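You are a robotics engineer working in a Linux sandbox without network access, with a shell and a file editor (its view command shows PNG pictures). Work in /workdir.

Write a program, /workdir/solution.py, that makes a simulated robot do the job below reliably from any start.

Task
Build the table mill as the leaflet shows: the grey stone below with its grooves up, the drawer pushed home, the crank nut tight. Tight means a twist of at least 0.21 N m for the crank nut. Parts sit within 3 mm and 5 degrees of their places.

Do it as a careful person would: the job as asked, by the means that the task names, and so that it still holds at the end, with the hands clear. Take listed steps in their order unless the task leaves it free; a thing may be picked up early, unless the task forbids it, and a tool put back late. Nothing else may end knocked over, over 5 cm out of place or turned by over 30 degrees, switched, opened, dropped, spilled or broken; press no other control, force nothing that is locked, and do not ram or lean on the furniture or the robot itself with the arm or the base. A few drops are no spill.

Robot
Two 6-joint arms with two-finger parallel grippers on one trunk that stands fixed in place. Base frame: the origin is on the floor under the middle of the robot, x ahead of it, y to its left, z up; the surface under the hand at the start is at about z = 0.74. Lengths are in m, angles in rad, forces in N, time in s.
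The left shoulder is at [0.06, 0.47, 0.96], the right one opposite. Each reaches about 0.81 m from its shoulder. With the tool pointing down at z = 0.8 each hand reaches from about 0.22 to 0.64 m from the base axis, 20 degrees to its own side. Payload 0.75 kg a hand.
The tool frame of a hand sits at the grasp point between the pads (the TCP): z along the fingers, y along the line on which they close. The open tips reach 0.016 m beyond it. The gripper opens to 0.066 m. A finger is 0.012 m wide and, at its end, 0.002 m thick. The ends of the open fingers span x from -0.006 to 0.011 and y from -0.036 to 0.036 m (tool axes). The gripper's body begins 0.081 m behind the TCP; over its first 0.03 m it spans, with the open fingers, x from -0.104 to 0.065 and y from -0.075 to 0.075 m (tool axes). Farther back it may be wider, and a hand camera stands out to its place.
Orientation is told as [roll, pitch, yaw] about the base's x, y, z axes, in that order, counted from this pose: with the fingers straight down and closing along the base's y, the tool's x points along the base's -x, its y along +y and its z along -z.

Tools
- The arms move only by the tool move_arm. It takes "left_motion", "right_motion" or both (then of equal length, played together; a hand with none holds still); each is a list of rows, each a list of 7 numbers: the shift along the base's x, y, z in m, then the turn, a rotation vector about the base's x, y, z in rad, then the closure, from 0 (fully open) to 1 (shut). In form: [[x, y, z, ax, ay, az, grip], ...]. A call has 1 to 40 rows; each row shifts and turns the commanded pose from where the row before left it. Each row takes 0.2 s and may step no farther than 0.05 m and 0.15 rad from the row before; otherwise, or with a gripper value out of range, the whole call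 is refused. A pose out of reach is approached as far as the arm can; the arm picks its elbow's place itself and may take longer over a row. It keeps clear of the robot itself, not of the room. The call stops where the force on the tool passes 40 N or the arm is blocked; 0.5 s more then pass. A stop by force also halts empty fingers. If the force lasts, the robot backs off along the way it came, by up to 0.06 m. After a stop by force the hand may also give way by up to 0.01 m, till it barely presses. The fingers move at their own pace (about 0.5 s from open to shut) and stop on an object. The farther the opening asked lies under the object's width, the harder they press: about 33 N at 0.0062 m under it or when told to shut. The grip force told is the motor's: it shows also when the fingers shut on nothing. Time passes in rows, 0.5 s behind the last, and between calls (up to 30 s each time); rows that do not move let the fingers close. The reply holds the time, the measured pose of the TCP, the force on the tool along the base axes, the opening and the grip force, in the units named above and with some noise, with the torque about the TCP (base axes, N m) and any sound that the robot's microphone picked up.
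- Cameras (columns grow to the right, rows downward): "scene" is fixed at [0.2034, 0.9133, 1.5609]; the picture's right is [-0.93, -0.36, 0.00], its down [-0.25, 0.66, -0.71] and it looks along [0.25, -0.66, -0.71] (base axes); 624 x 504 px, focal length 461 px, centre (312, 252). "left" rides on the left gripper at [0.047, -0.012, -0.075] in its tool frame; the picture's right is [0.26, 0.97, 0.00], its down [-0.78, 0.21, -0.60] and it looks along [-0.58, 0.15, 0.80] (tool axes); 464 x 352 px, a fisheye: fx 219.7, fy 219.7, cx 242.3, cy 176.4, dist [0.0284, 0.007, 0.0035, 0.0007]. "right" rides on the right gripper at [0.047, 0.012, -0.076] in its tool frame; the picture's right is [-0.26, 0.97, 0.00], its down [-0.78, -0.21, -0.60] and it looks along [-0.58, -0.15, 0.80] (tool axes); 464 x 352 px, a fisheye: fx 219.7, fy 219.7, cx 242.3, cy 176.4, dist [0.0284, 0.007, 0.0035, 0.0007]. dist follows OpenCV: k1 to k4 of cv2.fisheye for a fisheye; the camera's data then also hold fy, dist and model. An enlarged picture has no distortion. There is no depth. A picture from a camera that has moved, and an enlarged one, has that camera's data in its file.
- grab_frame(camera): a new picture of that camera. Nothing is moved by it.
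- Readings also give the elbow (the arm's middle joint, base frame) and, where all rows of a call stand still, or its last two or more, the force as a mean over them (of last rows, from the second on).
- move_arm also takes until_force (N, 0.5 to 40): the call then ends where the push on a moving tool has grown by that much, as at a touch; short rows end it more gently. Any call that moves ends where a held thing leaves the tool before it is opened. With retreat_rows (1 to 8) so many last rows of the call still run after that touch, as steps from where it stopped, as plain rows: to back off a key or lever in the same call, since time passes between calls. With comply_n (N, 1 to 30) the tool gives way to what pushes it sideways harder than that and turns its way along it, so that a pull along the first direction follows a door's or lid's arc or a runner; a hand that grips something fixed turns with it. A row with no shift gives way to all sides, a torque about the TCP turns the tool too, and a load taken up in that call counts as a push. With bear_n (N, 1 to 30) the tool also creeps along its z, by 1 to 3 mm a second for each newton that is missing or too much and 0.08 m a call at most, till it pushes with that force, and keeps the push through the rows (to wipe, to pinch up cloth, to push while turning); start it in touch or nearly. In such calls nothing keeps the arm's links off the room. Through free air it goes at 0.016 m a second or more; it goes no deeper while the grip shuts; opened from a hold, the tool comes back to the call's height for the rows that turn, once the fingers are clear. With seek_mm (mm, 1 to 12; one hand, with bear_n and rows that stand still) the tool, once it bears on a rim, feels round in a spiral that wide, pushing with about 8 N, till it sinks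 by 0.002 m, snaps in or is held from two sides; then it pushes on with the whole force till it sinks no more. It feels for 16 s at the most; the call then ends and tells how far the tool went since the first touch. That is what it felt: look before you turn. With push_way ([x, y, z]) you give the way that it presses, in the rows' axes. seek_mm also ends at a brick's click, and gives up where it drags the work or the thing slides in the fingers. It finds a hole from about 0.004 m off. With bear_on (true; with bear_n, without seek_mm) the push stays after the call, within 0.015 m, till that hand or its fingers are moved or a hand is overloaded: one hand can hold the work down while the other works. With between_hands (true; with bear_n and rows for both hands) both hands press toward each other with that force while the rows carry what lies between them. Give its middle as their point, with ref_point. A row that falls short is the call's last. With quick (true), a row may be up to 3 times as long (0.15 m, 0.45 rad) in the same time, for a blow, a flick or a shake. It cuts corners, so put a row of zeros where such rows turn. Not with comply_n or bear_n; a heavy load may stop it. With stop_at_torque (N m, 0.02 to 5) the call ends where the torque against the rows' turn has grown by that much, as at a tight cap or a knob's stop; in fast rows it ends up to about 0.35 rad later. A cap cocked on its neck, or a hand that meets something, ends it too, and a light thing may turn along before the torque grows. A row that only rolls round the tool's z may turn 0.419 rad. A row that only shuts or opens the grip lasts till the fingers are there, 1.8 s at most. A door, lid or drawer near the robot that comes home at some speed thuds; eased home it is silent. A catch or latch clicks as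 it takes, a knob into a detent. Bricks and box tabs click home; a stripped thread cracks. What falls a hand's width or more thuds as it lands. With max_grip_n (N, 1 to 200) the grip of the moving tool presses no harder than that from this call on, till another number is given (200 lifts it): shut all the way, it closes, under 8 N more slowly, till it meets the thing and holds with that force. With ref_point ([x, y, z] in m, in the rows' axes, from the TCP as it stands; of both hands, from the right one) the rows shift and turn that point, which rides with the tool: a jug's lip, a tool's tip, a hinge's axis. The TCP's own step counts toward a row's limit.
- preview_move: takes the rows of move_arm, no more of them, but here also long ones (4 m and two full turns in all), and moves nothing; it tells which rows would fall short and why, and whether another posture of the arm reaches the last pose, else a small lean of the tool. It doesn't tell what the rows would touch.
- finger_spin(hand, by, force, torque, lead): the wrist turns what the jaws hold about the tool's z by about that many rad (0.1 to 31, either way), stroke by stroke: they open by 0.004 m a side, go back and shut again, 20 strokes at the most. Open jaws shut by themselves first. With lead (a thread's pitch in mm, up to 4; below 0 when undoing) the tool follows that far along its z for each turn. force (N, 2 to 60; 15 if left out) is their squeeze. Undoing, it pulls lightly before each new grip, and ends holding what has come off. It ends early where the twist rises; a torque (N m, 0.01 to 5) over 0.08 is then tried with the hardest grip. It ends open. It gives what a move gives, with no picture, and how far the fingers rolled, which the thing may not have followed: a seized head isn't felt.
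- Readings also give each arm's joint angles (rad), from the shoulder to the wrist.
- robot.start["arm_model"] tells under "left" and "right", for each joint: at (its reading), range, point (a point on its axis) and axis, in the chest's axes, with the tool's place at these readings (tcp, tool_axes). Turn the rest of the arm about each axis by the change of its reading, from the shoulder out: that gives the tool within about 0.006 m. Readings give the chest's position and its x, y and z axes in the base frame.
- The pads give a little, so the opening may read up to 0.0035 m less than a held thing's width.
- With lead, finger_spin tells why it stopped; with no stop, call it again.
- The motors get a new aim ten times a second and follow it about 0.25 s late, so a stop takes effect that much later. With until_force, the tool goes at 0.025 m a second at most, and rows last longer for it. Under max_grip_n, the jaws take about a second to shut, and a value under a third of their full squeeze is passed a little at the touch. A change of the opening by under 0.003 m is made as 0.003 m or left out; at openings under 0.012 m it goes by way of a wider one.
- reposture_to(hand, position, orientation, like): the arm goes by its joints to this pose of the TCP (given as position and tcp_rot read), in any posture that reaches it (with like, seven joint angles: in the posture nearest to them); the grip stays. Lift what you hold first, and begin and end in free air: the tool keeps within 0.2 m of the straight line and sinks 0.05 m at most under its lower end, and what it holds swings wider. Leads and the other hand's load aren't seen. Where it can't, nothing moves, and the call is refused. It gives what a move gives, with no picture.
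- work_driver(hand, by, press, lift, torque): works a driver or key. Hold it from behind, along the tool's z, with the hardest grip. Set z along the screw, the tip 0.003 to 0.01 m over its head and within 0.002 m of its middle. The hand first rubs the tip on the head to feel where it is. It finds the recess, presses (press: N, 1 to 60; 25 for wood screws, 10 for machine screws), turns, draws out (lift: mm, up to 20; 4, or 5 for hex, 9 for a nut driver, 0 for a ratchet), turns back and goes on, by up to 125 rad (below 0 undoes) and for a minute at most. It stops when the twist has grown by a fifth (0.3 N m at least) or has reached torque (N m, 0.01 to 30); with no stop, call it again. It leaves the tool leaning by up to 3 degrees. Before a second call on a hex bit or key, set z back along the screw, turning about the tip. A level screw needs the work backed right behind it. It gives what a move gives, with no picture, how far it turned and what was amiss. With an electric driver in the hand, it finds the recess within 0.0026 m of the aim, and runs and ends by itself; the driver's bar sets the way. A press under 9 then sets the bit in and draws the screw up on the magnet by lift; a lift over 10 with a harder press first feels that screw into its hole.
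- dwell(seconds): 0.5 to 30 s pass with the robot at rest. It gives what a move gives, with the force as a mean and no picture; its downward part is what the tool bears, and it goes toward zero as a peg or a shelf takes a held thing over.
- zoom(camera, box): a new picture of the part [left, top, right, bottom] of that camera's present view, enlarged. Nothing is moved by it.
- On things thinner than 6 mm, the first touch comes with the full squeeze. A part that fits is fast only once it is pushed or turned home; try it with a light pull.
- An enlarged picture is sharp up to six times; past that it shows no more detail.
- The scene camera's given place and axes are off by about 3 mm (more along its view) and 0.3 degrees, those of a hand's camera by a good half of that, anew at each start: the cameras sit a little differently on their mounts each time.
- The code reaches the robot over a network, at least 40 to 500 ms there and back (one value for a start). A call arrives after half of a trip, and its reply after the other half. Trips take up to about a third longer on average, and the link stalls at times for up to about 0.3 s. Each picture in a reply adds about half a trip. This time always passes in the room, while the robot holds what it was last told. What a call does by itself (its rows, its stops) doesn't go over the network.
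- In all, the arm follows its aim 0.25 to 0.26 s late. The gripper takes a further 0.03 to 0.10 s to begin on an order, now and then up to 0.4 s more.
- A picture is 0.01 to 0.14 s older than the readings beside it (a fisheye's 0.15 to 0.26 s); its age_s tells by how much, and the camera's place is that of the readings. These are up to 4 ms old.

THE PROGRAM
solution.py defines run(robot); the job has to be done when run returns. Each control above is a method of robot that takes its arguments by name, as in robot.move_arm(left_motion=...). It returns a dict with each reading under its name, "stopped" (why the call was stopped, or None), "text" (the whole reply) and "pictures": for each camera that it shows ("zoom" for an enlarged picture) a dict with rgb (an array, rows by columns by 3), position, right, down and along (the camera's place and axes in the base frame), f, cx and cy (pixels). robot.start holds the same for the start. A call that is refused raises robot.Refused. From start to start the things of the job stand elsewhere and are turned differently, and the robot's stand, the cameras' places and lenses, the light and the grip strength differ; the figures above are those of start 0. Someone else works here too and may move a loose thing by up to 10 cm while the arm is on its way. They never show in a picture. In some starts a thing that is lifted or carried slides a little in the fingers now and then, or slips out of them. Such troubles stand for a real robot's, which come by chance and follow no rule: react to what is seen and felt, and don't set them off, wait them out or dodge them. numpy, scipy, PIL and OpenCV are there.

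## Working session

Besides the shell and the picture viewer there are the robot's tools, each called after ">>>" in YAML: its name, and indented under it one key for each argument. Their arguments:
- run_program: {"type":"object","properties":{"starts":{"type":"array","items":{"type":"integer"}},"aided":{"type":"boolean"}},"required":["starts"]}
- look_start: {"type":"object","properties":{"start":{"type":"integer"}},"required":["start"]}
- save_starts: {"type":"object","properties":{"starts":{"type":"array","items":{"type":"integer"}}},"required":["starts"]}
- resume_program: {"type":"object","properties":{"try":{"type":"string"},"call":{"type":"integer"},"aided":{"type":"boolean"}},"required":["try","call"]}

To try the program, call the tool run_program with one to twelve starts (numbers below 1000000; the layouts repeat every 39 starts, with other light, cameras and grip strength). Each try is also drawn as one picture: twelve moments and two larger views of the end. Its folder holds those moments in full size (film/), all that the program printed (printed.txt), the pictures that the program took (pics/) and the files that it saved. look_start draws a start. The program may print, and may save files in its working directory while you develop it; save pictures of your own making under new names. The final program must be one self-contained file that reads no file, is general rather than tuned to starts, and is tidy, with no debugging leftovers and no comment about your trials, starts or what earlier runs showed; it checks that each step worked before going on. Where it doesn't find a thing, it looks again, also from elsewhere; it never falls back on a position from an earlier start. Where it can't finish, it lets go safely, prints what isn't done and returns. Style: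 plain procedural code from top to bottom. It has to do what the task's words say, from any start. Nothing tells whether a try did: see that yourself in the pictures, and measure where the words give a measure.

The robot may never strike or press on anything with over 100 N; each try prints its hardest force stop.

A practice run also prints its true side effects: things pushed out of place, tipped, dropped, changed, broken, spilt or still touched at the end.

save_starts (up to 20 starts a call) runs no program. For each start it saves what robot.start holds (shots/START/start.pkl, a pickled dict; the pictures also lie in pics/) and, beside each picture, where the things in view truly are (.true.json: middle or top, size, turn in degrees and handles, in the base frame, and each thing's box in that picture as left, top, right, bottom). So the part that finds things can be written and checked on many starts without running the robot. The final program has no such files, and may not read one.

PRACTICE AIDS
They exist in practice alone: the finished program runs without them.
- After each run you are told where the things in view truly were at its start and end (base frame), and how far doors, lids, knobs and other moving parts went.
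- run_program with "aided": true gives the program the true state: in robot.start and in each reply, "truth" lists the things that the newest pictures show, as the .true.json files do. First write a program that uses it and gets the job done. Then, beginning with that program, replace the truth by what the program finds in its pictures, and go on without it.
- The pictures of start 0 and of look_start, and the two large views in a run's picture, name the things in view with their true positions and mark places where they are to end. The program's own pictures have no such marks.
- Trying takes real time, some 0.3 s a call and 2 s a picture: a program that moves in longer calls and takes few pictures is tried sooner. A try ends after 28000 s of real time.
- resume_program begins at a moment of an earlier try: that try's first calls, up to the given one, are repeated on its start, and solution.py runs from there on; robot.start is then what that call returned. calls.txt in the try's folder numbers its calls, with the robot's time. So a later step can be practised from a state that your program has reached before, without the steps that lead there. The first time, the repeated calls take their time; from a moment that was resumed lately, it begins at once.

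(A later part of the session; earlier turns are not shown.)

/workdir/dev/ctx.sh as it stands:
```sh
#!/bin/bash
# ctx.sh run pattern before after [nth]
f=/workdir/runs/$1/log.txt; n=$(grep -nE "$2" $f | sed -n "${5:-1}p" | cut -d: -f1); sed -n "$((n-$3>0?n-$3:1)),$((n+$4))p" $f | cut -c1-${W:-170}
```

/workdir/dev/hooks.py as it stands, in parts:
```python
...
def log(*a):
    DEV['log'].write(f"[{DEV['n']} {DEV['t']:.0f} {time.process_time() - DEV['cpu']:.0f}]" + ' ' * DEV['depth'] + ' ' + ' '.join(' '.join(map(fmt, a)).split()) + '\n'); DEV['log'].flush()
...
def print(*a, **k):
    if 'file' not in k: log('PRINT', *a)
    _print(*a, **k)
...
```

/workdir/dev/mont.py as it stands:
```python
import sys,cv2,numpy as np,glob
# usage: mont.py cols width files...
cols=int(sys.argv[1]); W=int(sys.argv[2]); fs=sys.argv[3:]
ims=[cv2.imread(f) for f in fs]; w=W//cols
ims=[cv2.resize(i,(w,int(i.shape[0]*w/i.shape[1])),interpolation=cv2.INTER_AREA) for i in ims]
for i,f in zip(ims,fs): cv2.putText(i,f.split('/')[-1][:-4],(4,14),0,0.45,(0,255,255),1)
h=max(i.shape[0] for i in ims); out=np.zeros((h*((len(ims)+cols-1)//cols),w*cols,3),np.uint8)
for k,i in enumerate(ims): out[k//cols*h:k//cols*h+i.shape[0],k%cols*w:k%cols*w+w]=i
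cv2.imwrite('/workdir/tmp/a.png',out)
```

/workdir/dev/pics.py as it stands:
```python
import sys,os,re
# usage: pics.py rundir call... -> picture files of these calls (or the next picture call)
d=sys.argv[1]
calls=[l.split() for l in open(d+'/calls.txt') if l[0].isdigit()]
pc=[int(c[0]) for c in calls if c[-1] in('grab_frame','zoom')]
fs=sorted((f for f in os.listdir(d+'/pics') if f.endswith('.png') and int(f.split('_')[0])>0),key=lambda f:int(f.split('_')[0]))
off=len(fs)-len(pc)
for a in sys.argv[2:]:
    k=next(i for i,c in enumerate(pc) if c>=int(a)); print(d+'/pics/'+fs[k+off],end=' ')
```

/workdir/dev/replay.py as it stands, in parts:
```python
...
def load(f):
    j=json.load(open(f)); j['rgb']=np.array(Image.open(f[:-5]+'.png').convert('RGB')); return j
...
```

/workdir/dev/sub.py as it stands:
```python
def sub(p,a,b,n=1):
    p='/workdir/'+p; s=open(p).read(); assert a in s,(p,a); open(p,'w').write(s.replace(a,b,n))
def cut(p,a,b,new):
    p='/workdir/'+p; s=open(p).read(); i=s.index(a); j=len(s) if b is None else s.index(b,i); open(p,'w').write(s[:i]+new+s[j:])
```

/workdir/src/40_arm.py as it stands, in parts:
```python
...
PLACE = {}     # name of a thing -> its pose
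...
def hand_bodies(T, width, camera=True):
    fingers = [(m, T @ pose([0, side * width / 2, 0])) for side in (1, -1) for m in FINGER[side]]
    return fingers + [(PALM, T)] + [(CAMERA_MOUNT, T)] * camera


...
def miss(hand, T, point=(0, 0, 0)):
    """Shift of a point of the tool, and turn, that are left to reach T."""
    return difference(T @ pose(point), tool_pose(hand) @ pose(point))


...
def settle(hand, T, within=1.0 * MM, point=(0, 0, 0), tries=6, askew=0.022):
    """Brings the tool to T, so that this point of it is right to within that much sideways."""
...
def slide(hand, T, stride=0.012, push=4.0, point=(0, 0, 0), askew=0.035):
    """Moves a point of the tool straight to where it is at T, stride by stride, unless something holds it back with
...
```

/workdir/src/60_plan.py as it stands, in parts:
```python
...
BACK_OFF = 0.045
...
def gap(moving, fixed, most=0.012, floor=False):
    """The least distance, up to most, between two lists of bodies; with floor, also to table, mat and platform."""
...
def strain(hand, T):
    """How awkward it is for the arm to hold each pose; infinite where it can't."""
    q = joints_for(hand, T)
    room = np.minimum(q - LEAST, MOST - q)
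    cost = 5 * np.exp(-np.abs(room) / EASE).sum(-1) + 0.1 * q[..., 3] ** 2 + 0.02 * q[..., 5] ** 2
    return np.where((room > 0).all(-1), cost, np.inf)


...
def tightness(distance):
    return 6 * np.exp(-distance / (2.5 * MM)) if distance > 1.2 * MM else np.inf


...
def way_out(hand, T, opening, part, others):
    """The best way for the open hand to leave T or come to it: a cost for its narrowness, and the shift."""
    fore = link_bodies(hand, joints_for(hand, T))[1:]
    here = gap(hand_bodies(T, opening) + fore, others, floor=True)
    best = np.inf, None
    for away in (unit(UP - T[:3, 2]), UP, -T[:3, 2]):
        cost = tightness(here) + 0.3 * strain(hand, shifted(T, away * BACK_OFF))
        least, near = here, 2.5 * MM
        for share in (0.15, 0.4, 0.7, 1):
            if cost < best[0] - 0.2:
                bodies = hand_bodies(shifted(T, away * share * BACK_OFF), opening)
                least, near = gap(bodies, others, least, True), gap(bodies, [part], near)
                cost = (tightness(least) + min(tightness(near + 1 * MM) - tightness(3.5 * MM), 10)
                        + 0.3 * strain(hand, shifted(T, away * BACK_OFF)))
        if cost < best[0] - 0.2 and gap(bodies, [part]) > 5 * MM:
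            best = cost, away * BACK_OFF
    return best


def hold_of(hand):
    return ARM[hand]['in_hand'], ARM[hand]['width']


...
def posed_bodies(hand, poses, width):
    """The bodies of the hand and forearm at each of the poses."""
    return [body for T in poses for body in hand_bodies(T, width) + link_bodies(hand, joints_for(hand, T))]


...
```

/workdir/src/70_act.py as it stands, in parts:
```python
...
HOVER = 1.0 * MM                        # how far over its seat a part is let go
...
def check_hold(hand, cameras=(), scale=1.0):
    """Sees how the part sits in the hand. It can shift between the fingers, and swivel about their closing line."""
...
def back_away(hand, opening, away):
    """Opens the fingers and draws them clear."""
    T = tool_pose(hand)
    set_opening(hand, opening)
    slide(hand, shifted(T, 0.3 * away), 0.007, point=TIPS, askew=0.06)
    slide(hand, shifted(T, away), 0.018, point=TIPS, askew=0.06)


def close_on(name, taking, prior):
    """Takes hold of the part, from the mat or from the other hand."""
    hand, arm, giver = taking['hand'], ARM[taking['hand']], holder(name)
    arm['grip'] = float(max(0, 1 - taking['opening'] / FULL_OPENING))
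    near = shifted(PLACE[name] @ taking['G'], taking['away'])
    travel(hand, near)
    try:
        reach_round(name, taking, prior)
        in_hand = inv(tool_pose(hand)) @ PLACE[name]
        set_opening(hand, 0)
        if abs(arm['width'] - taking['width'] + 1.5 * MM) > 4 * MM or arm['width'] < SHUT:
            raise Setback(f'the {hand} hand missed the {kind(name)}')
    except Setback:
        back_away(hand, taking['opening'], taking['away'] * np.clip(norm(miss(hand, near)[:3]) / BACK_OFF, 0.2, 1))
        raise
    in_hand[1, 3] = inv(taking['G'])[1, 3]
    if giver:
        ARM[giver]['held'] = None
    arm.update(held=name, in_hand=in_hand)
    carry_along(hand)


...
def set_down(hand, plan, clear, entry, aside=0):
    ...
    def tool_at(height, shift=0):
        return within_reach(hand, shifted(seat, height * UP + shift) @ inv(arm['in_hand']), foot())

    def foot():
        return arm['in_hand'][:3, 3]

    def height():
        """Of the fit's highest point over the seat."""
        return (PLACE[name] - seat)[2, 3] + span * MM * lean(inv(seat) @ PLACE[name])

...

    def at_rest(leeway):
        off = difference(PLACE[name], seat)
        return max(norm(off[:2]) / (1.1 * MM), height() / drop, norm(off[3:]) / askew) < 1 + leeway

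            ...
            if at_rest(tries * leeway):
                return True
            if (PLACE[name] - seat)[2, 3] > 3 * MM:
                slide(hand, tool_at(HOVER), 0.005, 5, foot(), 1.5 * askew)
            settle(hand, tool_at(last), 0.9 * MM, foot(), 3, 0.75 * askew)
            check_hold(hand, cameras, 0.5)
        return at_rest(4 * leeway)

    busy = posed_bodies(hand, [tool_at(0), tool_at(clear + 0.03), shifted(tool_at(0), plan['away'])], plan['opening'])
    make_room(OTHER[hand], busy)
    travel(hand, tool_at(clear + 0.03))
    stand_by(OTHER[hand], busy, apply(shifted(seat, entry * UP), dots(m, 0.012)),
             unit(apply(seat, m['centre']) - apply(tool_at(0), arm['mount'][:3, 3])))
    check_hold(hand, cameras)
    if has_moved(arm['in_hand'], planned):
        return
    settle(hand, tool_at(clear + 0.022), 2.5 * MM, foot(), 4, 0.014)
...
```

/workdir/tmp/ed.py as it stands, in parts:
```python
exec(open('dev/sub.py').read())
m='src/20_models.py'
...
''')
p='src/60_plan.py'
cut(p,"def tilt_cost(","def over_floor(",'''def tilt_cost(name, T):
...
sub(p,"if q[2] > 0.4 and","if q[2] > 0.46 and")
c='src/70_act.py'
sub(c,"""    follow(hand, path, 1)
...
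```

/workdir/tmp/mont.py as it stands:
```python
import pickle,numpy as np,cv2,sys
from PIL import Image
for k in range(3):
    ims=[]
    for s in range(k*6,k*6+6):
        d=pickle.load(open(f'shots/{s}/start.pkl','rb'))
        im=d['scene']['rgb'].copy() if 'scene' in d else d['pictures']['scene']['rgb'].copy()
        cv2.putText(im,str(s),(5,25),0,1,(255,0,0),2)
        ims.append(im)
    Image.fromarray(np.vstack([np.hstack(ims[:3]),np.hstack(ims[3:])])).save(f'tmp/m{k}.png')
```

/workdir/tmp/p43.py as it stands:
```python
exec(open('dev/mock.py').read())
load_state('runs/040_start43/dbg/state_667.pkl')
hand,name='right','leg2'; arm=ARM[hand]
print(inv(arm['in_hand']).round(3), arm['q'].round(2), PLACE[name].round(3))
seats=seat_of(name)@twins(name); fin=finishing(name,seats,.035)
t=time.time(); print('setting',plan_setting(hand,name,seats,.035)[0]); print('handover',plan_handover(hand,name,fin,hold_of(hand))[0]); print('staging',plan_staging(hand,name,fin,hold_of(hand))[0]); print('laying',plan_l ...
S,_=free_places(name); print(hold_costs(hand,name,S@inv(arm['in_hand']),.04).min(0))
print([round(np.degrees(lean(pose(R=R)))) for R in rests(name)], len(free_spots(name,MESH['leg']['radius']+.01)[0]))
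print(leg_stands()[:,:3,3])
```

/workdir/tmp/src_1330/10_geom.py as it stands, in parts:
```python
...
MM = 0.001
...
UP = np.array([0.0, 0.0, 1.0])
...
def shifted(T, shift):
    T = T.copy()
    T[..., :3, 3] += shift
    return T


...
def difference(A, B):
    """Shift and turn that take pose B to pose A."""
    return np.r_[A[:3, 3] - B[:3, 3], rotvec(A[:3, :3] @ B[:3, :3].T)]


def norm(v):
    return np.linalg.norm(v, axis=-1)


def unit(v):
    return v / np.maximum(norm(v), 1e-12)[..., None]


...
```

```bash
cd /workdir && export OMP_NUM_THREADS=1 OPENBLAS_NUM_THREADS=1 && cat > tmp/sd.py <<'E'
import glob,re,sys,collections,pickle,numpy as np
out=collections.defaultdict(list)
for pat in sys.argv[1:]:
  for f in sorted(glob.glob(f'runs/{pat}*/log.txt')):
    L=open(f).read().split('\n')
    for i,l in enumerate(L):
        m=re.match(r'\[(\d+) .*?\]( +)> set_down (\w+) (.*)',l)
        if not m: continue
        j=i+1
        while j<len(L)-1 and re.match(r'\[.*?\]'+m[2]+' ',L[j]): j+=1
        blk=L[i:j]; names=re.findall(r'measure (\w+)','\n'.join(blk))
        if not names: continue
        staged=not any('OFF' in x for x in blk)
        out[names[0]+('*' if staged else '')].append(f"{f.split('/')[1][9:]}:{len(names)}{'!' if any('Setback' in x for x in blk) else ''}")
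for k in sorted(out): print(k,*out[k])
E
python3 tmp/sd.py 037 040; cat > tmp/lz.py <<'E'
import glob,pickle,numpy as np
for d in sorted(glob.glob('runs/037*')+glob.glob('runs/040*')):
    f=sorted(glob.glob(d+'/dbg/state_[0-9]*.pkl'),key=lambda f:int(f.split('_')[-1][:-4]))[0]
    P=pickle.load(open(f,'rb'))['PLACE']; print(d[9:],[round((P[n][2,3]-.752)*1e3,1) for n in ('leg1','leg2','leg3','leg4','spindle') if n in P],end='; ')
E
python3 tmp/lz.py | sed 's/np.float64//g; s/[()]//g'
```

```text
bed 0:4 100:6 11:4 14:4 23:4 26:6 3:5 31:4 8:5 40:4 43:4 48:4 49:6 50:2 50:4 58:4 62:5 66:1 66:4 73:4
bed* 11:6 11:1 11:4 11:4 14:4 14:6 23:4 31:4 31:4 50:5 50:5
case 0:5 100:4 14:5 23:4 26:4 3:4 31:5 8:6 40:4 43:4 48:4 49:11 50:1! 50:1! 50:1! 50:1! 50:1! 50:1! 50:1! 50:7 58:5 62:5 66:1! 66:1! 73:6
case* 50:6
crank 0:5 100:7 14:5 26:5 3:7 31:5 8:5 40:5 49:6 50:5 58:5
crank* 100:4
damsel 0:7 100:7 14:4 23:5 26:18 3:7 31:12 8:5 40:5 43:7 48:7 49:6 50:5 58:5 62:5 73:6
drawer 0:4 100:4 11:4 14:6 23:4 26:6 3:4 31:5 8:4 40:6 43:5 48:5 49:7 50:6 58:4 62:5 66:6 73:4
drawer* 11:6 14:5 40:1 50:4
frame 0:5 100:7 14:6 23:5 26:9 3:5 31:5 8:8 40:5 48:5 49:9 50:5 58:7 62:5 73:5
hopper 0:5 100:5 14:5 26:5 3:5 31:5 8:5 40:5 48:5 49:6 50:5 58:6 73:5
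leg1 0:4 100:7 14:5 23:5 26:5 3:6 31:7 8:7 40:5 43:5 48:5 49:5 50:5 58:5 62:5 73:5
leg2 0:6 0:5 100:5 14:5 23:9 26:7 3:6 31:7! 31:8 8:7 40:7 48:7 49:8 50:5 58:5 58:6 62:5 73:5
leg2* 26:5 8:7 43:14 50:6
leg3 0:5 100:5 14:5 23:9 26:8 3:7 31:6 8:6 40:5 48:5 49:8 50:6 58:5 62:5 73:5
leg3* 0:8 100:6 14:8 23:7 26:8 26:8 26:7 26:2 3:8 31:6 40:8 48:8 49:6 58:8 62:5 73:5
leg4 0:5 100:5 14:7 23:7 26:5 3:5 31:5 8:5 40:5 48:6 49:5 50:5 58:5 62:5 73:7
lid 0:4 100:4 14:4 26:4 3:4 31:2! 31:4! 31:4! 31:10 31:2! 31:2! 31:2! 31:4! 31:4! 31:4! 8:5 40:4 49:5 50:4
lid* 26:4
nut 0:4 100:4 14:4 26:6 3:4 8:4 40:7 49:5 50:4
nut* 50:5
runner 0:4 100:7 11:1! 14:6 23:4 26:4 3:4 31:5 8:5 40:5 43:4 48:6 49:5 50:6 58:6 62:5 66:11 73:6
runner* 11:1! 11:4 11:5 11:4 11:5
rynd 0:6 100:5 100:5 11:7 11:8 14:7 23:8 26:14 3:6 31:7 8:8 8:5 40:5 43:7 48:5 49:5 50:12 58:8 62:7 66:6 66:5 73:6
spindle 0:5 100:5 11:5 14:5 23:7 26:5 3:5 31:5 8:5 40:7 43:5 48:6 49:14 50:7 58:5 62:5 66:5 73:5
start0 [0.3, 0.3, 0.3, 0.3, 0.2]; start100 [0.1, 0.1, 0.2, 0.1, 0.3]; start11 [-0.3, -0.8, -0.8, -0.3, 0.3]; start14 [-0.4, -0.5, 0.0, 0.4, 0.3]; start23 [0.2, 0.0, 0.2, 0.3, 0.0]; start26 [-0.0, 0.1, 0.0, -0.4, 0.5]; start3 [-0.4, 0.2, 0.2, 0.3, 0.1]; start31 [0.2, 0.1, 0.1, 0.3, 0.1]; start8 [0.1, 0.2, 0.5, 0.4, 0.4]; start40 [0.4, 0.2, 0.2, -0.5, 0.2]; start43 [0.4, 0.5, 0.5, 0.6, 0.2]; start48 [0.2, 0.2, 0.3, 0.4, 0.4]; start49 [0.2, -0.4, -0.3, -0.2, -0.4]; start50 [-0.1, -0.1, -0.5, 0.2, 0.4]; start58 [0.2, 0.1, 0.1, 0.2, 0.5]; start62 [0.3, 0.9, 0.9, 0.7, 0.5]; start66 [-0.6, -0.0, -0.1, -0.2, 0.1]; start73 [0.0, 0.8, 1.1, -0.9, 0.2]; 
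```

```bash
cd /workdir && export OMP_NUM_THREADS=1 OPENBLAS_NUM_THREADS=1 && python3 - <<'E'
exec(open('dev/sub.py').read())
cut('src/60_plan.py',"    best = np.inf, None\n    for away in (unit(UP","def hold_of",'''    best = np.inf, None
    for length, extra in ((BACK_OFF, 0), (1.7 * BACK_OFF, 4)):
        for away in length * np.array([unit(UP - T[:3, 2]), UP, -T[:3, 2]]):
            start = extra + 0.3 * strain(hand, shifted(T, away))
            cost, least, near = start + tightness(here), here, 2.5 * MM
            if cost < best[0] - 0.2 and gap(hand_bodies(shifted(T, away), opening), [part]) > 5 * MM:
                for share in (0.15, 0.4, 0.7, 1):
                    if cost < best[0] - 0.2:
                        bodies = hand_bodies(shifted(T, share * away), opening)
                        least, near = gap(bodies, others, least, True), gap(bodies, [part], near)
                        cost = start + tightness(least) + min(tightness(near + 1 * MM) - tightness(3.5 * MM), 10)
                if cost < best[0] - 0.2:
                    best = cost, away
    return best


''')
cut('src/70_act.py',"    def at_rest(leeway):","    busy = posed_bodies(hand, [tool_at(0), tool_at(clear",'''    def at_rest(leeway, lowered):
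        off = difference(PLACE[name], seat)
        return max(norm(off[:2]) / (1.1 * MM), height() / max(drop, lowered * 0.8 * MM), norm(off[3:]) / askew) < 1 + leeway

    def come_to_rest(leeway):
        for tries in range(4):
            if at_rest(tries * leeway, tries):
                return True
            if (PLACE[name] - seat)[2, 3] > 3 * MM:
                slide(hand, tool_at(HOVER), 0.005, 5, foot(), 1.5 * askew)
            settle(hand, tool_at(last), 0.9 * MM, foot(), 1, 0.75 * askew)
            reached = np.clip((PLACE[name] - seat)[2, 3], last, HOVER)
            settle(hand, tool_at(reached), 0.9 * MM, foot(), 2, 0.75 * askew)
            check_hold(hand, cameras, 0.5)
        return at_rest(4 * leeway, 3)

''')
sub('src/70_act.py',"""taking['away'] * np.clip(norm(miss(hand, near)[:3]) / BACK_OFF, 0.2, 1))""","""taking['away'] * np.clip(gone_in, 0.2, 1))""")
sub('src/70_act.py',"""    except Setback:
        back_away(""","""    except Setback:
        gone_in = norm(miss(hand, near)[:3]) / norm(taking['away'])
        back_away(""")
E
python3 tmp/p43.py | sed -n 8,12p; W=200 dev/ctx.sh 040_start62 '> mount hopper' 0 130 | grep -v "calibrate\|settle"
```

```text
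setting inf
handover inf
staging 13.261661486023808
laying inf 1.3865716457366943
[0.0323 0.0536    inf    inf    inf]
[877 1451 238] > mount hopper
[879 1451 238]  all_in_place (2) True
[879 1451 240]  plan_fetching (0) hopper 8.9 right tilt 51 camz -0.77 w 50.0 at [-9.9 0 4.2]
[879 1451 240]  > take hopper 0.045
[880 1462 240]   travel (1) right [6.4 -3.4 -2.4 0.2 -2.9 -25.3]
[882 1462 241]   measure hopper True score 0.69 r:0.70/300 s:0.67/300 moved [1.2 3.4 -2.4 0.3 -0.9 1.5]
[885 1468 241]   slide (2) right left 0.2 [0.4 1.4 1 2.5 0 3.8] [-10.5 -7.5 4.5]
[886 1468 241]   measure hopper True score 0.69 r:0.69/300 moved [-0.6 -0.1 0.3 0.2 -4.9 -0.7]
[889 1473 241]   slide (2) right left 1.0 [1.1 0.9 0 4.7 -1.8 6.3] [-7.6 -5.5 4.1]
[891 1476 241]   set_opening (1) right 0.0 -> 49.0
[896 1484 241]   slide (5) right left -2.7 [-1.2 -1.3 -2.7 17.3 -18.9 16.2] [9.6 6 -5.4]
[898 1484 242]   measure hopper True score 0.61 r:0.51/300 s:0.71/300 moved [1.9 1.2 0.8 1.2 -2.3 4.7]
[898 1484 244]  > hand_over right
[899 1492 245]   REPLY stopped in row 7 (right hand): the held thing left the tool; the commanded pose is now the measured one ['stopped in row 7 (right hand): the held thing left the tool; the comman
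[899 1492 245]   ! Setback the right arm stopped in row 7 (right hand): the held thing left the tool
[899 1492 245]  ! Setback the right arm stopped in row 7 (right hand): the held thing left the tool
[899 1492 245] PRINT Trying anew: the right arm stopped in row 7 (right hand): the held thing left the tool.
[899 1492 245] > take_stock
[900 1497 245]  travel (1) left [-4.4 1.1 0.8 -22.2 1.2 -30.4]
[901 1504 245]  travel (1) right [-2.4 -4.1 -12 -19.8 -16.9 8]
[902 1504 245]  check_base 0.68/700 [0 0 0.1]
[912 1504 246]  measure crank True score 0.65 s:0.65/145 s:0.64/162 s:0.66/179 s:0.66/142 moved [0.1 1.1 -0.7 0.2 0.2 0.4]
[912 1504 246]  measure lid True score 0.86 s:0.86/216 s:0.87/246 s:0.85/150 s:0.85/208 moved [0.1 0.5 -0.4 0.4 -0.3 -0.2]
[912 1504 246]  measure nut True score 0.72 s:0.65/72 s:0.70/84 s:0.72/93 s:0.82/72 moved [0 0.1 0 -0.8 1.7 0.3]
[912 1504 251]  finds hopper False 0.15@[ 222. -139.] 0.15@[222. 366.] 0.12@[ 222. -311.] 0.08@[ 222. -198.] 0.02@[648. 204.]
[914 1521 252]  finds hopper False 0.15@[654. 103.] 0.15@[654. 101.] 0.14@[653. 101.] 0.10@[ 661. -102.] 0.10@[ 660. -100.]
[914 1521 255] > mount hopper
[916 1521 255]  all_in_place (2) True
[916 1521 255]  plan_fetching (0) hopper inf None
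[916 1521 255]  ! Setback no hand can get at the hopper
[916 1521 255] PRINT Trying anew: no hand can get at the hopper.
[916 1521 255] > take_stock
[917 1528 255]  travel (1) left [-1.3 0.4 2 -7.5 -2.9 -9.9]
[918 1533 255]  travel (1) right [-10.2 -3 -8.4 -8 35.6 51.7]
[919 1533 255]  check_base 0.67/700 [0 0 0.3]
[929 1533 256]  measure hopper True score 0.74 s:0.76/300 s:0.75/300 s:0.71/300 s:0.73/237 moved [-0.4 -1.3 1 -1 1.3 4.4]
[929 1533 256]  measure crank True score 0.66 s:0.65/136 s:0.66/153 s:0.67/164 s:0.65/134 moved [0 0.9 -0.5 -0.6 3.8 -1.2]
[929 1533 256]  measure lid True score 0.86 s:0.86/216 s:0.87/246 s:0.85/150 s:0.86/208 moved [0.1 0.4 -0.3 0.2 0.1 0]
[929 1533 256]  measure nut True score 0.73 s:0.64/71 s:0.70/83 s:0.73/91 s:0.81/71 moved [0 0 0 -0.4 1.9 -1]
[929 1533 257] > mount hopper
[931 1533 257]  all_in_place (2) True
[931 1533 257]  plan_fetching (0) hopper inf None
[931 1533 257]  ! Setback no hand can get at the hopper
[931 1533 257] PRINT Trying anew: no hand can get at the hopper.
[931 1533 257] > take_stock
[932 1543 257]  travel (1) left [-0.7 0.2 0.8 2.1 1.9 5.8]
[933 1545 257]  travel (1) right [-0.5 -0.6 -0.2 -3.5 -0.7 1.8]
[934 1545 257]  check_base 0.68/700 [0 0 -0.2]
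[944 1545 258]  measure hopper True score 0.74 s:0.76/300 s:0.75/300 s:0.70/300 s:0.73/236 moved [-0.1 -0.3 0.2 -0.2 -0.3 0]
[944 1545 258]  measure crank True score 0.67 s:0.67/134 s:0.66/151 s:0.69/165 s:0.66/133 moved [0 0.9 -0.5 0.1 0.3 0.3]
[944 1545 258]  measure lid True score 0.86 s:0.86/216 s:0.87/246 s:0.84/151 s:0.87/208 moved [0 0.2 -0.2 0.1 -0.3 0]
[944 1545 258]  measure nut True score 0.72 s:0.65/70 s:0.70/82 s:0.73/91 s:0.80/70 moved [0 0 0 0.4 2.7 1.5]
[944 1545 258] > mount hopper
[946 1545 258]  all_in_place (2) True
[946 1545 259]  plan_fetching (0) hopper inf None
[946 1545 259]  ! Setback no hand can get at the hopper
[946 1545 259] PRINT Trying anew: no hand can get at the hopper.
[946 1545 259] > take_stock
[947 1555 259]  travel (1) left [0.7 1.3 3.3 -13.5 -3.2 1.1]
[948 1556 259]  travel (1) right [-1 -0.7 3.9 17.8 -0.6 0]
[949 1556 259]  check_base 0.68/700 [0 0 0]
[959 1556 259]  measure hopper True score 0.74 s:0.76/300 s:0.76/300 s:0.70/300 s:0.73/235 moved [-0.1 -0.2 0.1 0 0 -0.1]
[959 1556 260]  measure crank True score 0.67 s:0.67/134 s:0.65/150 s:0.68/170 s:0.66/132 moved [0 0.9 -0.5 0.4 -0.9 0.1]
[959 1556 260]  measure lid True score 0.86 s:0.86/216 s:0.88/246 s:0.84/151 s:0.87/206 moved [0 0.2 -0.2 0.2 -0.1 0]
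[959 1556 260]  measure nut True score 0.72 s:0.64/70 s:0.69/82 s:0.73/91 s:0.81/70 moved [0 0 0 -0.2 0.6 -1.2]
[959 1556 260] > mount hopper
[961 1556 260]  all_in_place (2) True
[961 1556 260]  plan_fetching (0) hopper inf None
[961 1556 260]  ! Setback no hand can get at the hopper
[961 1556 260] PRINT Trying anew: no hand can get at the hopper.
[961 1556 260] > take_stock
[962 1566 260]  travel (1) left [0.3 -1.1 -3.1 9.3 5.6 1]
[963 1568 260]  travel (1) right [-0.5 0.2 -2.5 -6.8 4.7 -0.2]
[964 1568 260]  check_base 0.69/700 [0 0 0]
[974 1568 261]  measure hopper True score 0.74 s:0.76/300 s:0.75/300 s:0.71/300 s:0.72/236 moved [0 -0.1 0 0 -0.1 -0.3]
[974 1568 261]  measure crank True score 0.66 s:0.65/132 s:0.66/150 s:0.68/171 s:0.66/132 moved [0 0.7 -0.5 0.3 0 0.3]
[974 1568 261]  measure lid True score 0.86 s:0.86/216 s:0.87/246 s:0.84/151 s:0.87/206 moved [0 0.2 -0.1 0.1 0 0]
[974 1568 262]  measure nut True score 0.72 s:0.65/70 s:0.69/81 s:0.73/90 s:0.81/69 moved [0 0 0 0 0.9 4.4]
[974 1568 262] > mount hopper
[976 1568 262]  all_in_place (2) True
[976 1568 262]  plan_fetching (0) hopper inf None
[976 1568 262]  ! Setback no hand can get at the hopper
[976 1568 262] PRINT Trying anew: no hand can get at the hopper.
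[976 1568 262] > take_stock
[977 1578 262]  travel (1) left [0.2 1.2 1.9 -2.4 -2 0.9]
[978 1579 262]  travel (1) right [1 -1.1 1.9 5.1 -4 -2.1]
[979 1579 262]  check_base 0.68/700 [0 0 0]
[989 1579 263]  measure hopper True score 0.74 s:0.76/300 s:0.76/300 s:0.71/300 s:0.73/236 moved [0 0 0 -0.2 -0.1 -0.2]
[989 1579 263]  measure crank True score 0.67 s:0.67/132 s:0.67/150 s:0.67/171 s:0.68/130 moved [0 0.6 -0.4 0.5 -0.7 0.4]
[989 1579 263]  measure lid True score 0.86 s:0.86/217 s:0.88/246 s:0.84/151 s:0.87/206 moved [0 0.1 -0.1 0 0.1 0]
[989 1579 263]  measure nut True score 0.72 s:0.65/69 s:0.70/80 s:0.72/90 s:0.81/69 moved [0 0 0 0.2 0.9 -2.6]
[989 1579 263] > mount hopper
[991 1579 263]  all_in_place (2) True
[991 1579 263]  plan_fetching (0) hopper inf None
[991 1579 263]  ! Setback no hand can get at the hopper
[991 1579 263] PRINT Trying anew: no hand can get at the hopper.
[991 1579 263] > take_stock
[992 1589 263]  travel (1) left [-1 -1.8 -1 4.4 0.4 -1]
[993 1591 263]  travel (1) right [-1 2.5 -3.1 -7.5 7.8 4.8]
[994 1591 264]  check_base 0.68/700 [0 0 -0.3]
[1004 1591 264]  measure hopper True score 0.74 s:0.76/300 s:0.74/300 s:0.70/300 s:0.73/236 moved [0 0.1 -0.1 0.1 0.3 0.1]
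[1004 1591 264]  measure crank True score 0.68 s:0.66/132 s:0.68/149 s:0.68/170 s:0.69/130 moved [0 0.6 -0.4 -0.1 0.8 -0.4]
[1004 1591 265]  measure lid True score 0.87 s:0.86/217 s:0.88/246 s:0.84/151 s:0.87/206 moved [0 0.1 -0.1 0.1 -0.2 -0.2]
[1004 1591 265]  measure nut True score 0.72 s:0.65/69 s:0.71/79 s:0.72/89 s:0.80/68 moved [0 0 0 0.1 1 -1]
[1004 1591 265] > mount hopper
[1006 1591 265]  all_in_place (2) True
[1006 1591 265]  plan_fetching (0) hopper inf None
[1006 1591 265]  ! Setback no hand can get at the hopper
[1006 1591 265] PRINT Trying anew: no hand can get at the hopper.
[1006 1591 265] > take_stock
[1007 1601 265]  travel (1) left [0.2 1.2 1.8 -7.8 -5.1 1.1]
[1008 1602 265]  travel (1) right [0.5 -1.5 3.1 8.4 -2.3 -4.2]
[1009 1602 265]  check_base 0.67/700 [0 0 0.5]
[1019 1602 266]  measure hopper True score 0.74 s:0.76/300 s:0.76/300 s:0.71/300 s:0.73/235 moved [0 0 0 0 -0.1 0.1]
[1019 1602 266]  measure crank True score 0.67 s:0.66/133 s:0.68/149 s:0.67/170 s:0.69/131 moved [0 0.5 -0.3 -0.1 -0.3 0.1]
[1019 1602 266]  measure lid True score 0.86 s:0.86/217 s:0.88/246 s:0.83/151 s:0.87/206 moved [0 0 0 0 -0.1 0]
[1019 1602 266]  measure nut True score 0.72 s:0.64/68 s:0.71/78 s:0.72/88 s:0.80/67 moved [0 0.1 0 0.1 0.4 -4.7]
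[1019 1602 266] > mount hopper
[1021 1602 267]  all_in_place (2) True
[1021 1602 267]  plan_fetching (0) hopper inf None
[1021 1602 267]  ! Setback no hand can get at the hopper
[1021 1602 267] PRINT Trying anew: no hand can get at the hopper.
[1022 1612 267] travel (1) left [-0.1 -1.4 -2.9 10.1 1.6 -1]
[1023 1614 267] travel (1) right [0.1 1.4 -1.1 -3.1 2.2 -2.2]
```

```bash
cd /workdir && export OMP_NUM_THREADS=1 OPENBLAS_NUM_THREADS=1 && python3 dev/mont.py 3 1500 $(python3 dev/pics.py runs/040_start62 877 881 882 897 898 913) ; grep -h "left the tool" runs/0*/log.txt | grep REPLY | cut -c1-60 | wc -l; for d in runs/03[0-9]* runs/040*; do awk -v d=$d '/> mount/{m=$NF} /> tighten/{m="tighten"} /REPLY.*left the tool/{ if(m!="tighten") printf "%s:%s@%s ", substr(d,6), m, $1}' $d/log.txt 2>/dev/null; done; cat runs/040_start62/printed.txt | tail -5
```

```text
13
032_start12:bed@[192 037_start11:bed@[427 037_start23:bed@[132 040_start50:bed@[224 040_start62:case@[378 040_start62:hopper@[899 Trying anew: no hand can get at the hopper.
Trying anew: no hand can get at the hopper.
Trying anew: no hand can get at the hopper.
Trying anew: no hand can get at the hopper.
Not done: hopper, crank, lid, nut, tightening.
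```

View /workdir/tmp/a.png

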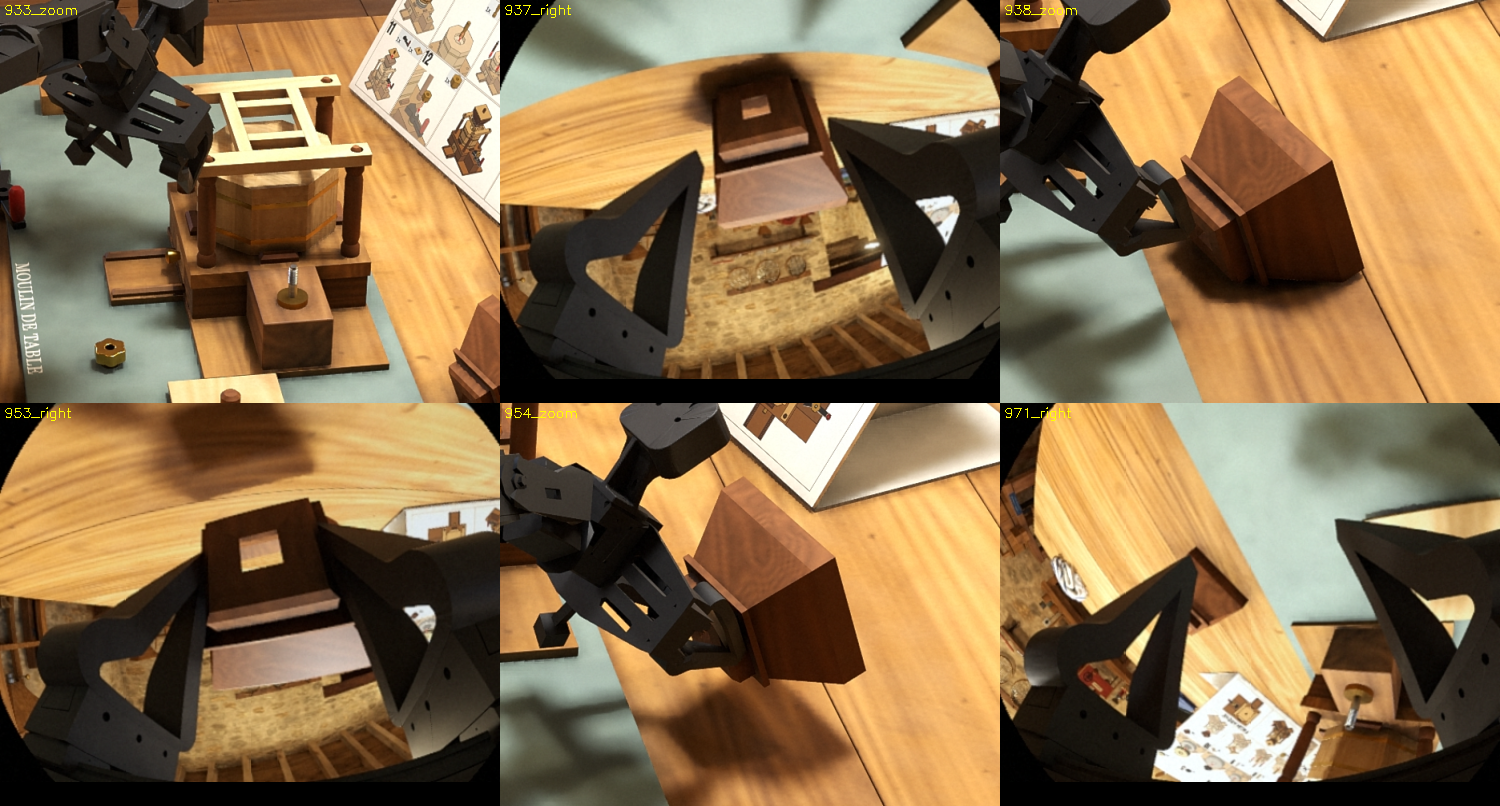

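```bash
cd /workdir && W=215 dev/ctx.sh 040_start50 'left the tool' 22 150 | grep -v "calibrate\|measure \(spindle\|rynd\|runner\|case\|damsel\|leg\|frame\|hopper\|crank\|lid\|nut\)"
```

```text
[198 337 81]   measure bed True score 0.52 l:0.34/300 r:0.55/207 s:0.68/300 moved [0.3 -0.4 -0.3 -5.4 -1.2 -3.5]
[199 341 81]   relax (1) left [-7.8 4.9 -2.3]
[200 342 81]   set_opening (1) left 49.4 -> 49.0
[202 344 81]   slide (2) left left -0.9 [-1.8 0.5 -1.4 0.9 4.4 1.1] [9.6 -5.3 -3.5]
[204 347 81]   slide (2) left left 0.9 [1 -0.1 1.1 -1.1 -1.9 7.9] [2.4 -2.3 -4.5]
[207 347 83]   measure bed True score 0.59 l:0.38/300 r:0.66/247 s:0.73/300 moved [-1.8 0 -0.4 4 -3.3 8.4]
[207 347 84]  plan_fetching (0) bed 8.3 left tilt 30 camz -0.49 w 41.6 at [-29.1 0.3 27.6]
[207 347 84]  > take bed 0.045
[208 352 84]   travel (1) left [-1.3 -3.1 0.4 -12.3 -11.5 -11.3]
[210 352 84]   measure bed True score 0.72 l:0.65/300 s:0.79/300 moved [0.1 -0.1 -0.3 -8 -2.2 0]
[212 354 84]   settle (2) left [0.6 0 -0.2 -6.7 -7 8.6]
[214 357 84]   slide (2) left left -1.7 [1.3 -0.7 2 -3.6 -2 6] [-8.8 4.2 2.4]
[215 357 84]   measure bed True score 0.69 l:0.69/300 moved [0.2 0.7 1 -0.7 -0.2 0]
[216 358 84]   settle (1) left [-0.7 0.6 0.7 -4 -1.2 7.9]
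[218 361 84]   slide (2) left left -0.1 [1.2 0.4 0 -6.7 -5.9 6.5] [-7.3 3.5 3.1]
[219 362 84]   settle (1) left [-0.1 0.8 -0.2 -3.6 -1.5 5.9]
[220 363 84]   set_opening (1) left 0.0 -> 37.2
[224 370 84]   REPLY stopped in row 4 (left hand): the held thing left the tool; the commanded pose is now the measured one ['stopped in row 4 (left hand): the held thing left the tool; the commanded pose is now the
[224 370 84]   ! Setback the left arm stopped in row 4 (left hand): the held thing left the tool
[224 370 84]  ! Setback the left arm stopped in row 4 (left hand): the held thing left the tool
[224 370 84] PRINT Trying anew: the left arm stopped in row 4 (left hand): the held thing left the tool.
[224 370 84] > take_stock
[225 375 84]  travel (1) left [-4.8 2.9 -9.1 -7 24.6 6.1]
[226 382 84]  travel (1) right [4.7 3.7 -14.8 19.8 1 33.7]
[227 382 84]  check_base 0.72/700 [0 0 -0.1]
[237 382 89]  finds bed True 0.46@[556. 173.] 0.45@[556. 173.] 0.22@[525. 133.] 0.21@[525. 133.] 0.09@[697. -29.]
[237 382 89]  finds bed True 0.46@[556. 173.] 0.45@[556. 173.] 0.22@[525. 133.] 0.21@[525. 133.] 0.09@[697. -29.]
[237 382 89] > mount bed
[239 382 90]  all_in_place (2) True
[239 382 90]  plan_fetching (0) bed 8.4 left tilt 30 camz -0.51 w 41.6 at [-28.2 -7.2 27.6]
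[239 382 90]  > take bed 0.045
[240 395 90]   travel (1) left [6.3 -4.1 2 5.4 -10.9 -47.3]
[242 395 92]   measure bed True score 0.64 l:0.57/295 s:0.70/300 moved [0.2 0.3 -1.2 2 -11.6 0]
[243 398 92]   settle (1) left [-0.1 -1.1 2.3 -1.6 -2.1 -0.8]
[245 401 92]   slide (2) left left -0.1 [-0.5 0.2 0 -1.2 1.9 2.1] [-3.6 1.8 3.2]
[246 401 92]   measure bed True score 0.68 l:0.68/300 moved [-1.3 1.1 1.9 4.1 3.4 0]
[246 401 92]   settle (0) left [-0.3 0.1 -0.4 1.9 3.2 2.1]
[249 405 92]   slide (3) left left 0.8 [-1.3 1.5 -1.3 6.7 10.1 3.9] [2.7 -1.2 1.4]
[251 407 92]   settle (2) left [0.8 0.8 -0.1 5.5 7.4 14.1]
[252 408 92]   set_opening (1) left 0.0 -> 39.5
[258 416 92]   slide (6) left left -0.7 [-0.6 -0.2 -0.7 -32 -45 -5.9] [2.8 -1.4 -9.9]
[258 416 92]  > set_down left 0.008 0.008 0
[259 422 93]   travel (1) left [-2.1 1.8 -1.5 -10.6 8.5 -1.7]
[263 431 97]   measure bed True score 0.64 l:0.63/300 r:0.64/273 s:0.64/300 moved [2.9 -2 -1.7 -100.7 -40.3 -10.1]
[263 431 97]   OFF bed [3.5 -6.1 38 -99.9 -37.8] yaw -0.4 left
[264 436 97]   settle (1) left [-2.3 -1 0.1 -1.4 -5.9 3.4]
[265 437 97]   slide (1) left left -8.2 [0.7 -0.8 8.3 -3.6 -7 2.2] [15.7 -13.8 -1.8]
[268 437 99]   measure bed True score 0.63 l:0.64/300 r:0.58/285 s:0.66/300 moved [1.4 -2 -1.8 -183.9 -48.7 -13]
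[268 437 99]   OFF bed [-0.7 -3.4 10.2 -212.1 -39.2] yaw -0.8 left
[269 441 99]   slide (1) left left -5.3 [-2.2 1.4 -5.3 5.6 7.2 1.1] [-14.3 14.5 -5]
[270 441 100]  check_base 0.65/700 [0 0 0.6]
[270 441 100]  > set_down left 0.005 0.005
[271 444 101]   REPLY stopped in row 4 (left hand): the force on the tool passed its limit at 40 N (the readings are from after the stop); the commanded pose is now the measured one ['stopped in row 4 (left hand): t
[271 444 101]   ! Setback the left arm stopped in row 4 (left hand): the force on the tool passed its limit at 40 N (the readings are from after the stop)
[271 444 101]  ! Setback the left arm stopped in row 4 (left hand): the force on the tool passed its limit at 40 N (the readings are from after the stop)
[271 444 101] PRINT Trying anew: the left arm stopped in row 4 (left hand): the force on the tool passed its limit at 40 N (the readings are from after the stop).
[271 444 101] > take_stock
[274 448 101]  slide (3) left left -0.8 [-2 -0.2 -0.8 -16.4 -12 -5.6] [-13.1 13.3 -3.8]
[275 455 101]  travel (1) right [-6 5.4 -10.4 33.6 21.2 1.4]
[276 455 101]  check_base 0.68/700 [0 0 -0.5]
[279 455 102]  measure bed True score 0.67 l:0.69/300 s:0.66/300 moved [0.4 0 1.9 46.3 -74.6 7.3]
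[288 455 109]  finds damsel False 0.13@[277. 244.] 0.12@[727. 328.] 0.03@[ 383. -476.] 0.02@[384. 427.] -0.02@[ 395. -420.]
[291 476 111]  finds damsel False 0.19@[384. 428.] 0.15@[275. 238.] 0.14@[276. 242.] 0.14@[282. 258.] 0.13@[400. 412.]
[291 476 113]  finds damsel False 0.19@[384. 428.] 0.19@[284. 262.] 0.18@[281. 261.] 0.18@[279. 251.] 0.17@[276. 242.]
[291 476 114]  finds damsel False 0.12@[727. 328.] 0.11@[699. 264.] 0.09@[726. 261.] -0.10@[629. 274.] -0.10@[384. 428.]
[291 476 115]  finds damsel False 0.13@[720. 318.] 0.12@[727. 354.] 0.08@[725. 351.] 0.07@[727. 353.] -0.10@[655. 270.]
[293 484 116]  finds damsel False 0.19@[384. 428.] 0.11@[296. 26.] 0.10@[307. 216.] 0.07@[308. 201.] 0.04@[402. 228.]
[293 484 120]  finds damsel False 0.23@[276. 192.] 0.19@[384. 428.] 0.18@[275. 224.] 0.18@[337. 10.] 0.18@[337. 11.]
[295 496 122]  finds damsel False 0.15@[554. 17.] 0.12@[555. 21.] -0.10@[544. 33.] -0.10@[601. 88.] -0.10@[580. 66.]
[295 496 124]  finds damsel False 0.13@[729. 38.] 0.13@[731. 181.] 0.10@[731. 179.] -0.10@[566. 96.] -0.10@[561. 83.]
[297 502 126]  finds damsel False 0.14@[ 275. -279.] 0.11@[ 281. -293.] 0.10@[ 338. -119.] 0.06@[ 531. -148.] 0.06@[ 546. -209.]
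[297 502 130]  finds damsel False 0.15@[ 281. -299.] 0.15@[338. -33.] 0.13@[337. -33.] 0.12@[339. -93.] 0.12@[337. -31.]
[299 512 132]  finds damsel False 0.15@[701. -36.] 0.07@[558. -28.] 0.07@[ 615. -302.] 0.07@[675. -29.] 0.06@[560. -36.]
[299 512 135]  finds damsel False 0.16@[709. -32.] 0.14@[685. -39.] 0.13@[686. -39.] 0.12@[675. -33.] 0.12@[688. -36.]
[301 520 137]  finds damsel False 0.11@[ 277. -353.] 0.11@[ 293. -304.] 0.10@[ 381. -328.] 0.10@[ 382. -477.] 0.10@[ 295. -348.]
[301 520 141]  finds damsel False 0.17@[ 291. -346.] 0.14@[ 286. -308.] 0.14@[ 285. -302.] 0.13@[ 289. -321.] 0.12@[ 283. -351.]
[303 529 142]  finds damsel False 0.10@[ 621. -301.] 0.09@[ 566. -543.] 0.07@[ 552. -557.] 0.07@[ 562. -542.] 0.06@[ 557. -528.]
[303 529 146]  finds damsel False 0.19@[ 563. -535.] 0.15@[ 571. -544.] 0.12@[ 545. -464.] 0.12@[ 546. -465.] 0.09@[ 556. -479.]
[303 529 146]  finds damsel False 0.23@[276. 192.] 0.19@[384. 428.] 0.19@[384. 428.] 0.19@[284. 262.] 0.19@[384. 428.]
[303 529 146] > mount bed
[305 529 146]  all_in_place (2) True
[305 529 146]  > set_down left 0.005 0.005
[306 536 147]   REPLY stopped in row 3 (left hand): the force on the tool passed its limit at 40 N (the readings are from after the stop); the commanded pose is now the measured one ['stopped in row 3 (left hand): t
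[306 536 147]   ! Setback the left arm stopped in row 3 (left hand): the force on the tool passed its limit at 40 N (the readings are from after the stop)
[306 536 147]  ! Setback the left arm stopped in row 3 (left hand): the force on the tool passed its limit at 40 N (the readings are from after the stop)
[306 536 147] PRINT Trying anew: the left arm stopped in row 3 (left hand): the force on the tool passed its limit at 40 N (the readings are from after the stop).
[306 536 147] > take_stock
[309 540 148]  slide (3) left left 39.0 [33.2 -18 39 -128 -144.4 23.4] [10.8 -13.2 27.1]
[311 544 148]  REPLY stopped in row 6 (left hand): the force on the tool passed its limit at 40 N (the readings are from after the stop); the commanded pose is now the measured one ['stopped in row 6 (left hand): th
[311 544 148]  ! Setback the left arm stopped in row 6 (left hand): the force on the tool passed its limit at 40 N (the readings are from after the stop)
[311 544 148] PRINT Trying anew: the left arm stopped in row 6 (left hand): the force on the tool passed its limit at 40 N (the readings are from after the stop).
[311 544 148] > take_stock
[315 551 148]  slide (4) left left 28.9 [10.4 -10.5 28.9 -46 -48.4 -3] [-6.5 7.7 18.7]
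[320 560 148]  slide (5) left left 21.9 [9.9 -10.3 21.9 -46.5 -40.5 3.2] [-0.8 -0.1 21.5]
[328 574 148]  slide (8) left left 20.2 [14.5 -12 20.2 -56.3 -63 -17.9] [3.9 -3.7 14.6]
[333 583 148]  slide (5) left left 21.7 [10.1 -10 21.7 -42.5 -49.1 -3.4] [-0.5 -1 30.8]
[334 588 148]  travel (1) right [-6.6 6.2 -10.6 -6.3 22.1 -3.6]
[335 588 149]  check_base 0.68/700 [-8.3 7.3 15.3]
[338 588 153]  measure bed True score 0.56 l:0.53/267 s:0.58/300 moved [5.6 -6.3 14.1 -200 -271.2 103.2]
[347 588 157]  finds damsel False 0.14@[726. 143.] 0.11@[726. 329.] 0.05@[ 385. -475.] 0.02@[494. 64.] 0.01@[494. 65.]
[350 610 158]  finds damsel False 0.20@[277. 239.] 0.19@[278. 244.] 0.18@[283. 258.] 0.00@[379. 356.] -0.00@[387. 371.]
[350 610 160]  finds damsel False 0.22@[279. 248.] 0.22@[284. 260.] 0.19@[283. 262.] 0.19@[286. 302.] 0.16@[277. 242.]
[350 610 160]  finds damsel False 0.11@[726. 329.] 0.09@[726. 261.] 0.07@[716. 311.] 0.07@[729. 246.] -0.10@[384. 428.]
[350 610 161]  finds damsel False 0.14@[720. 318.] 0.13@[728. 354.] 0.12@[557. 253.] 0.11@[727. 295.] 0.10@[726. 353.]
[352 618 162]  finds damsel False 0.19@[276. 239.] 0.08@[493. 66.] 0.04@[476. 190.] 0.04@[410. 216.] 0.02@[452. 155.]
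[352 618 166]  finds damsel False 0.18@[338. -0.] 0.16@[337. -16.] 0.16@[337. -16.] 0.16@[338. -33.] 0.15@[337. 10.]
[354 630 168]  finds damsel False 0.17@[727. 143.] 0.11@[659. 107.] 0.10@[654. -30.] 0.09@[658. 39.] 0.07@[716. 167.]
[354 630 169]  finds damsel False 0.15@[731. 145.] 0.13@[730. 38.] 0.12@[730. 163.] 0.10@[602. 178.] -0.10@[555. 92.]
[356 637 171]  finds damsel False 0.12@[280. -55.] 0.12@[301. -69.] 0.09@[ 335. -123.] 0.08@[332. -99.] 0.04@[ 409. -132.]
[356 637 176]  finds damsel False 0.17@[ 339. -104.] 0.16@[338. -76.] 0.16@[ 338. -102.] 0.15@[ 338. -101.] 0.14@[338. -56.]
[358 647 178]  finds damsel False 0.11@[ 563. -217.] 0.10@[701. -32.] 0.10@[701. -32.] 0.08@[720. -41.] 0.08@[660. -62.]
```

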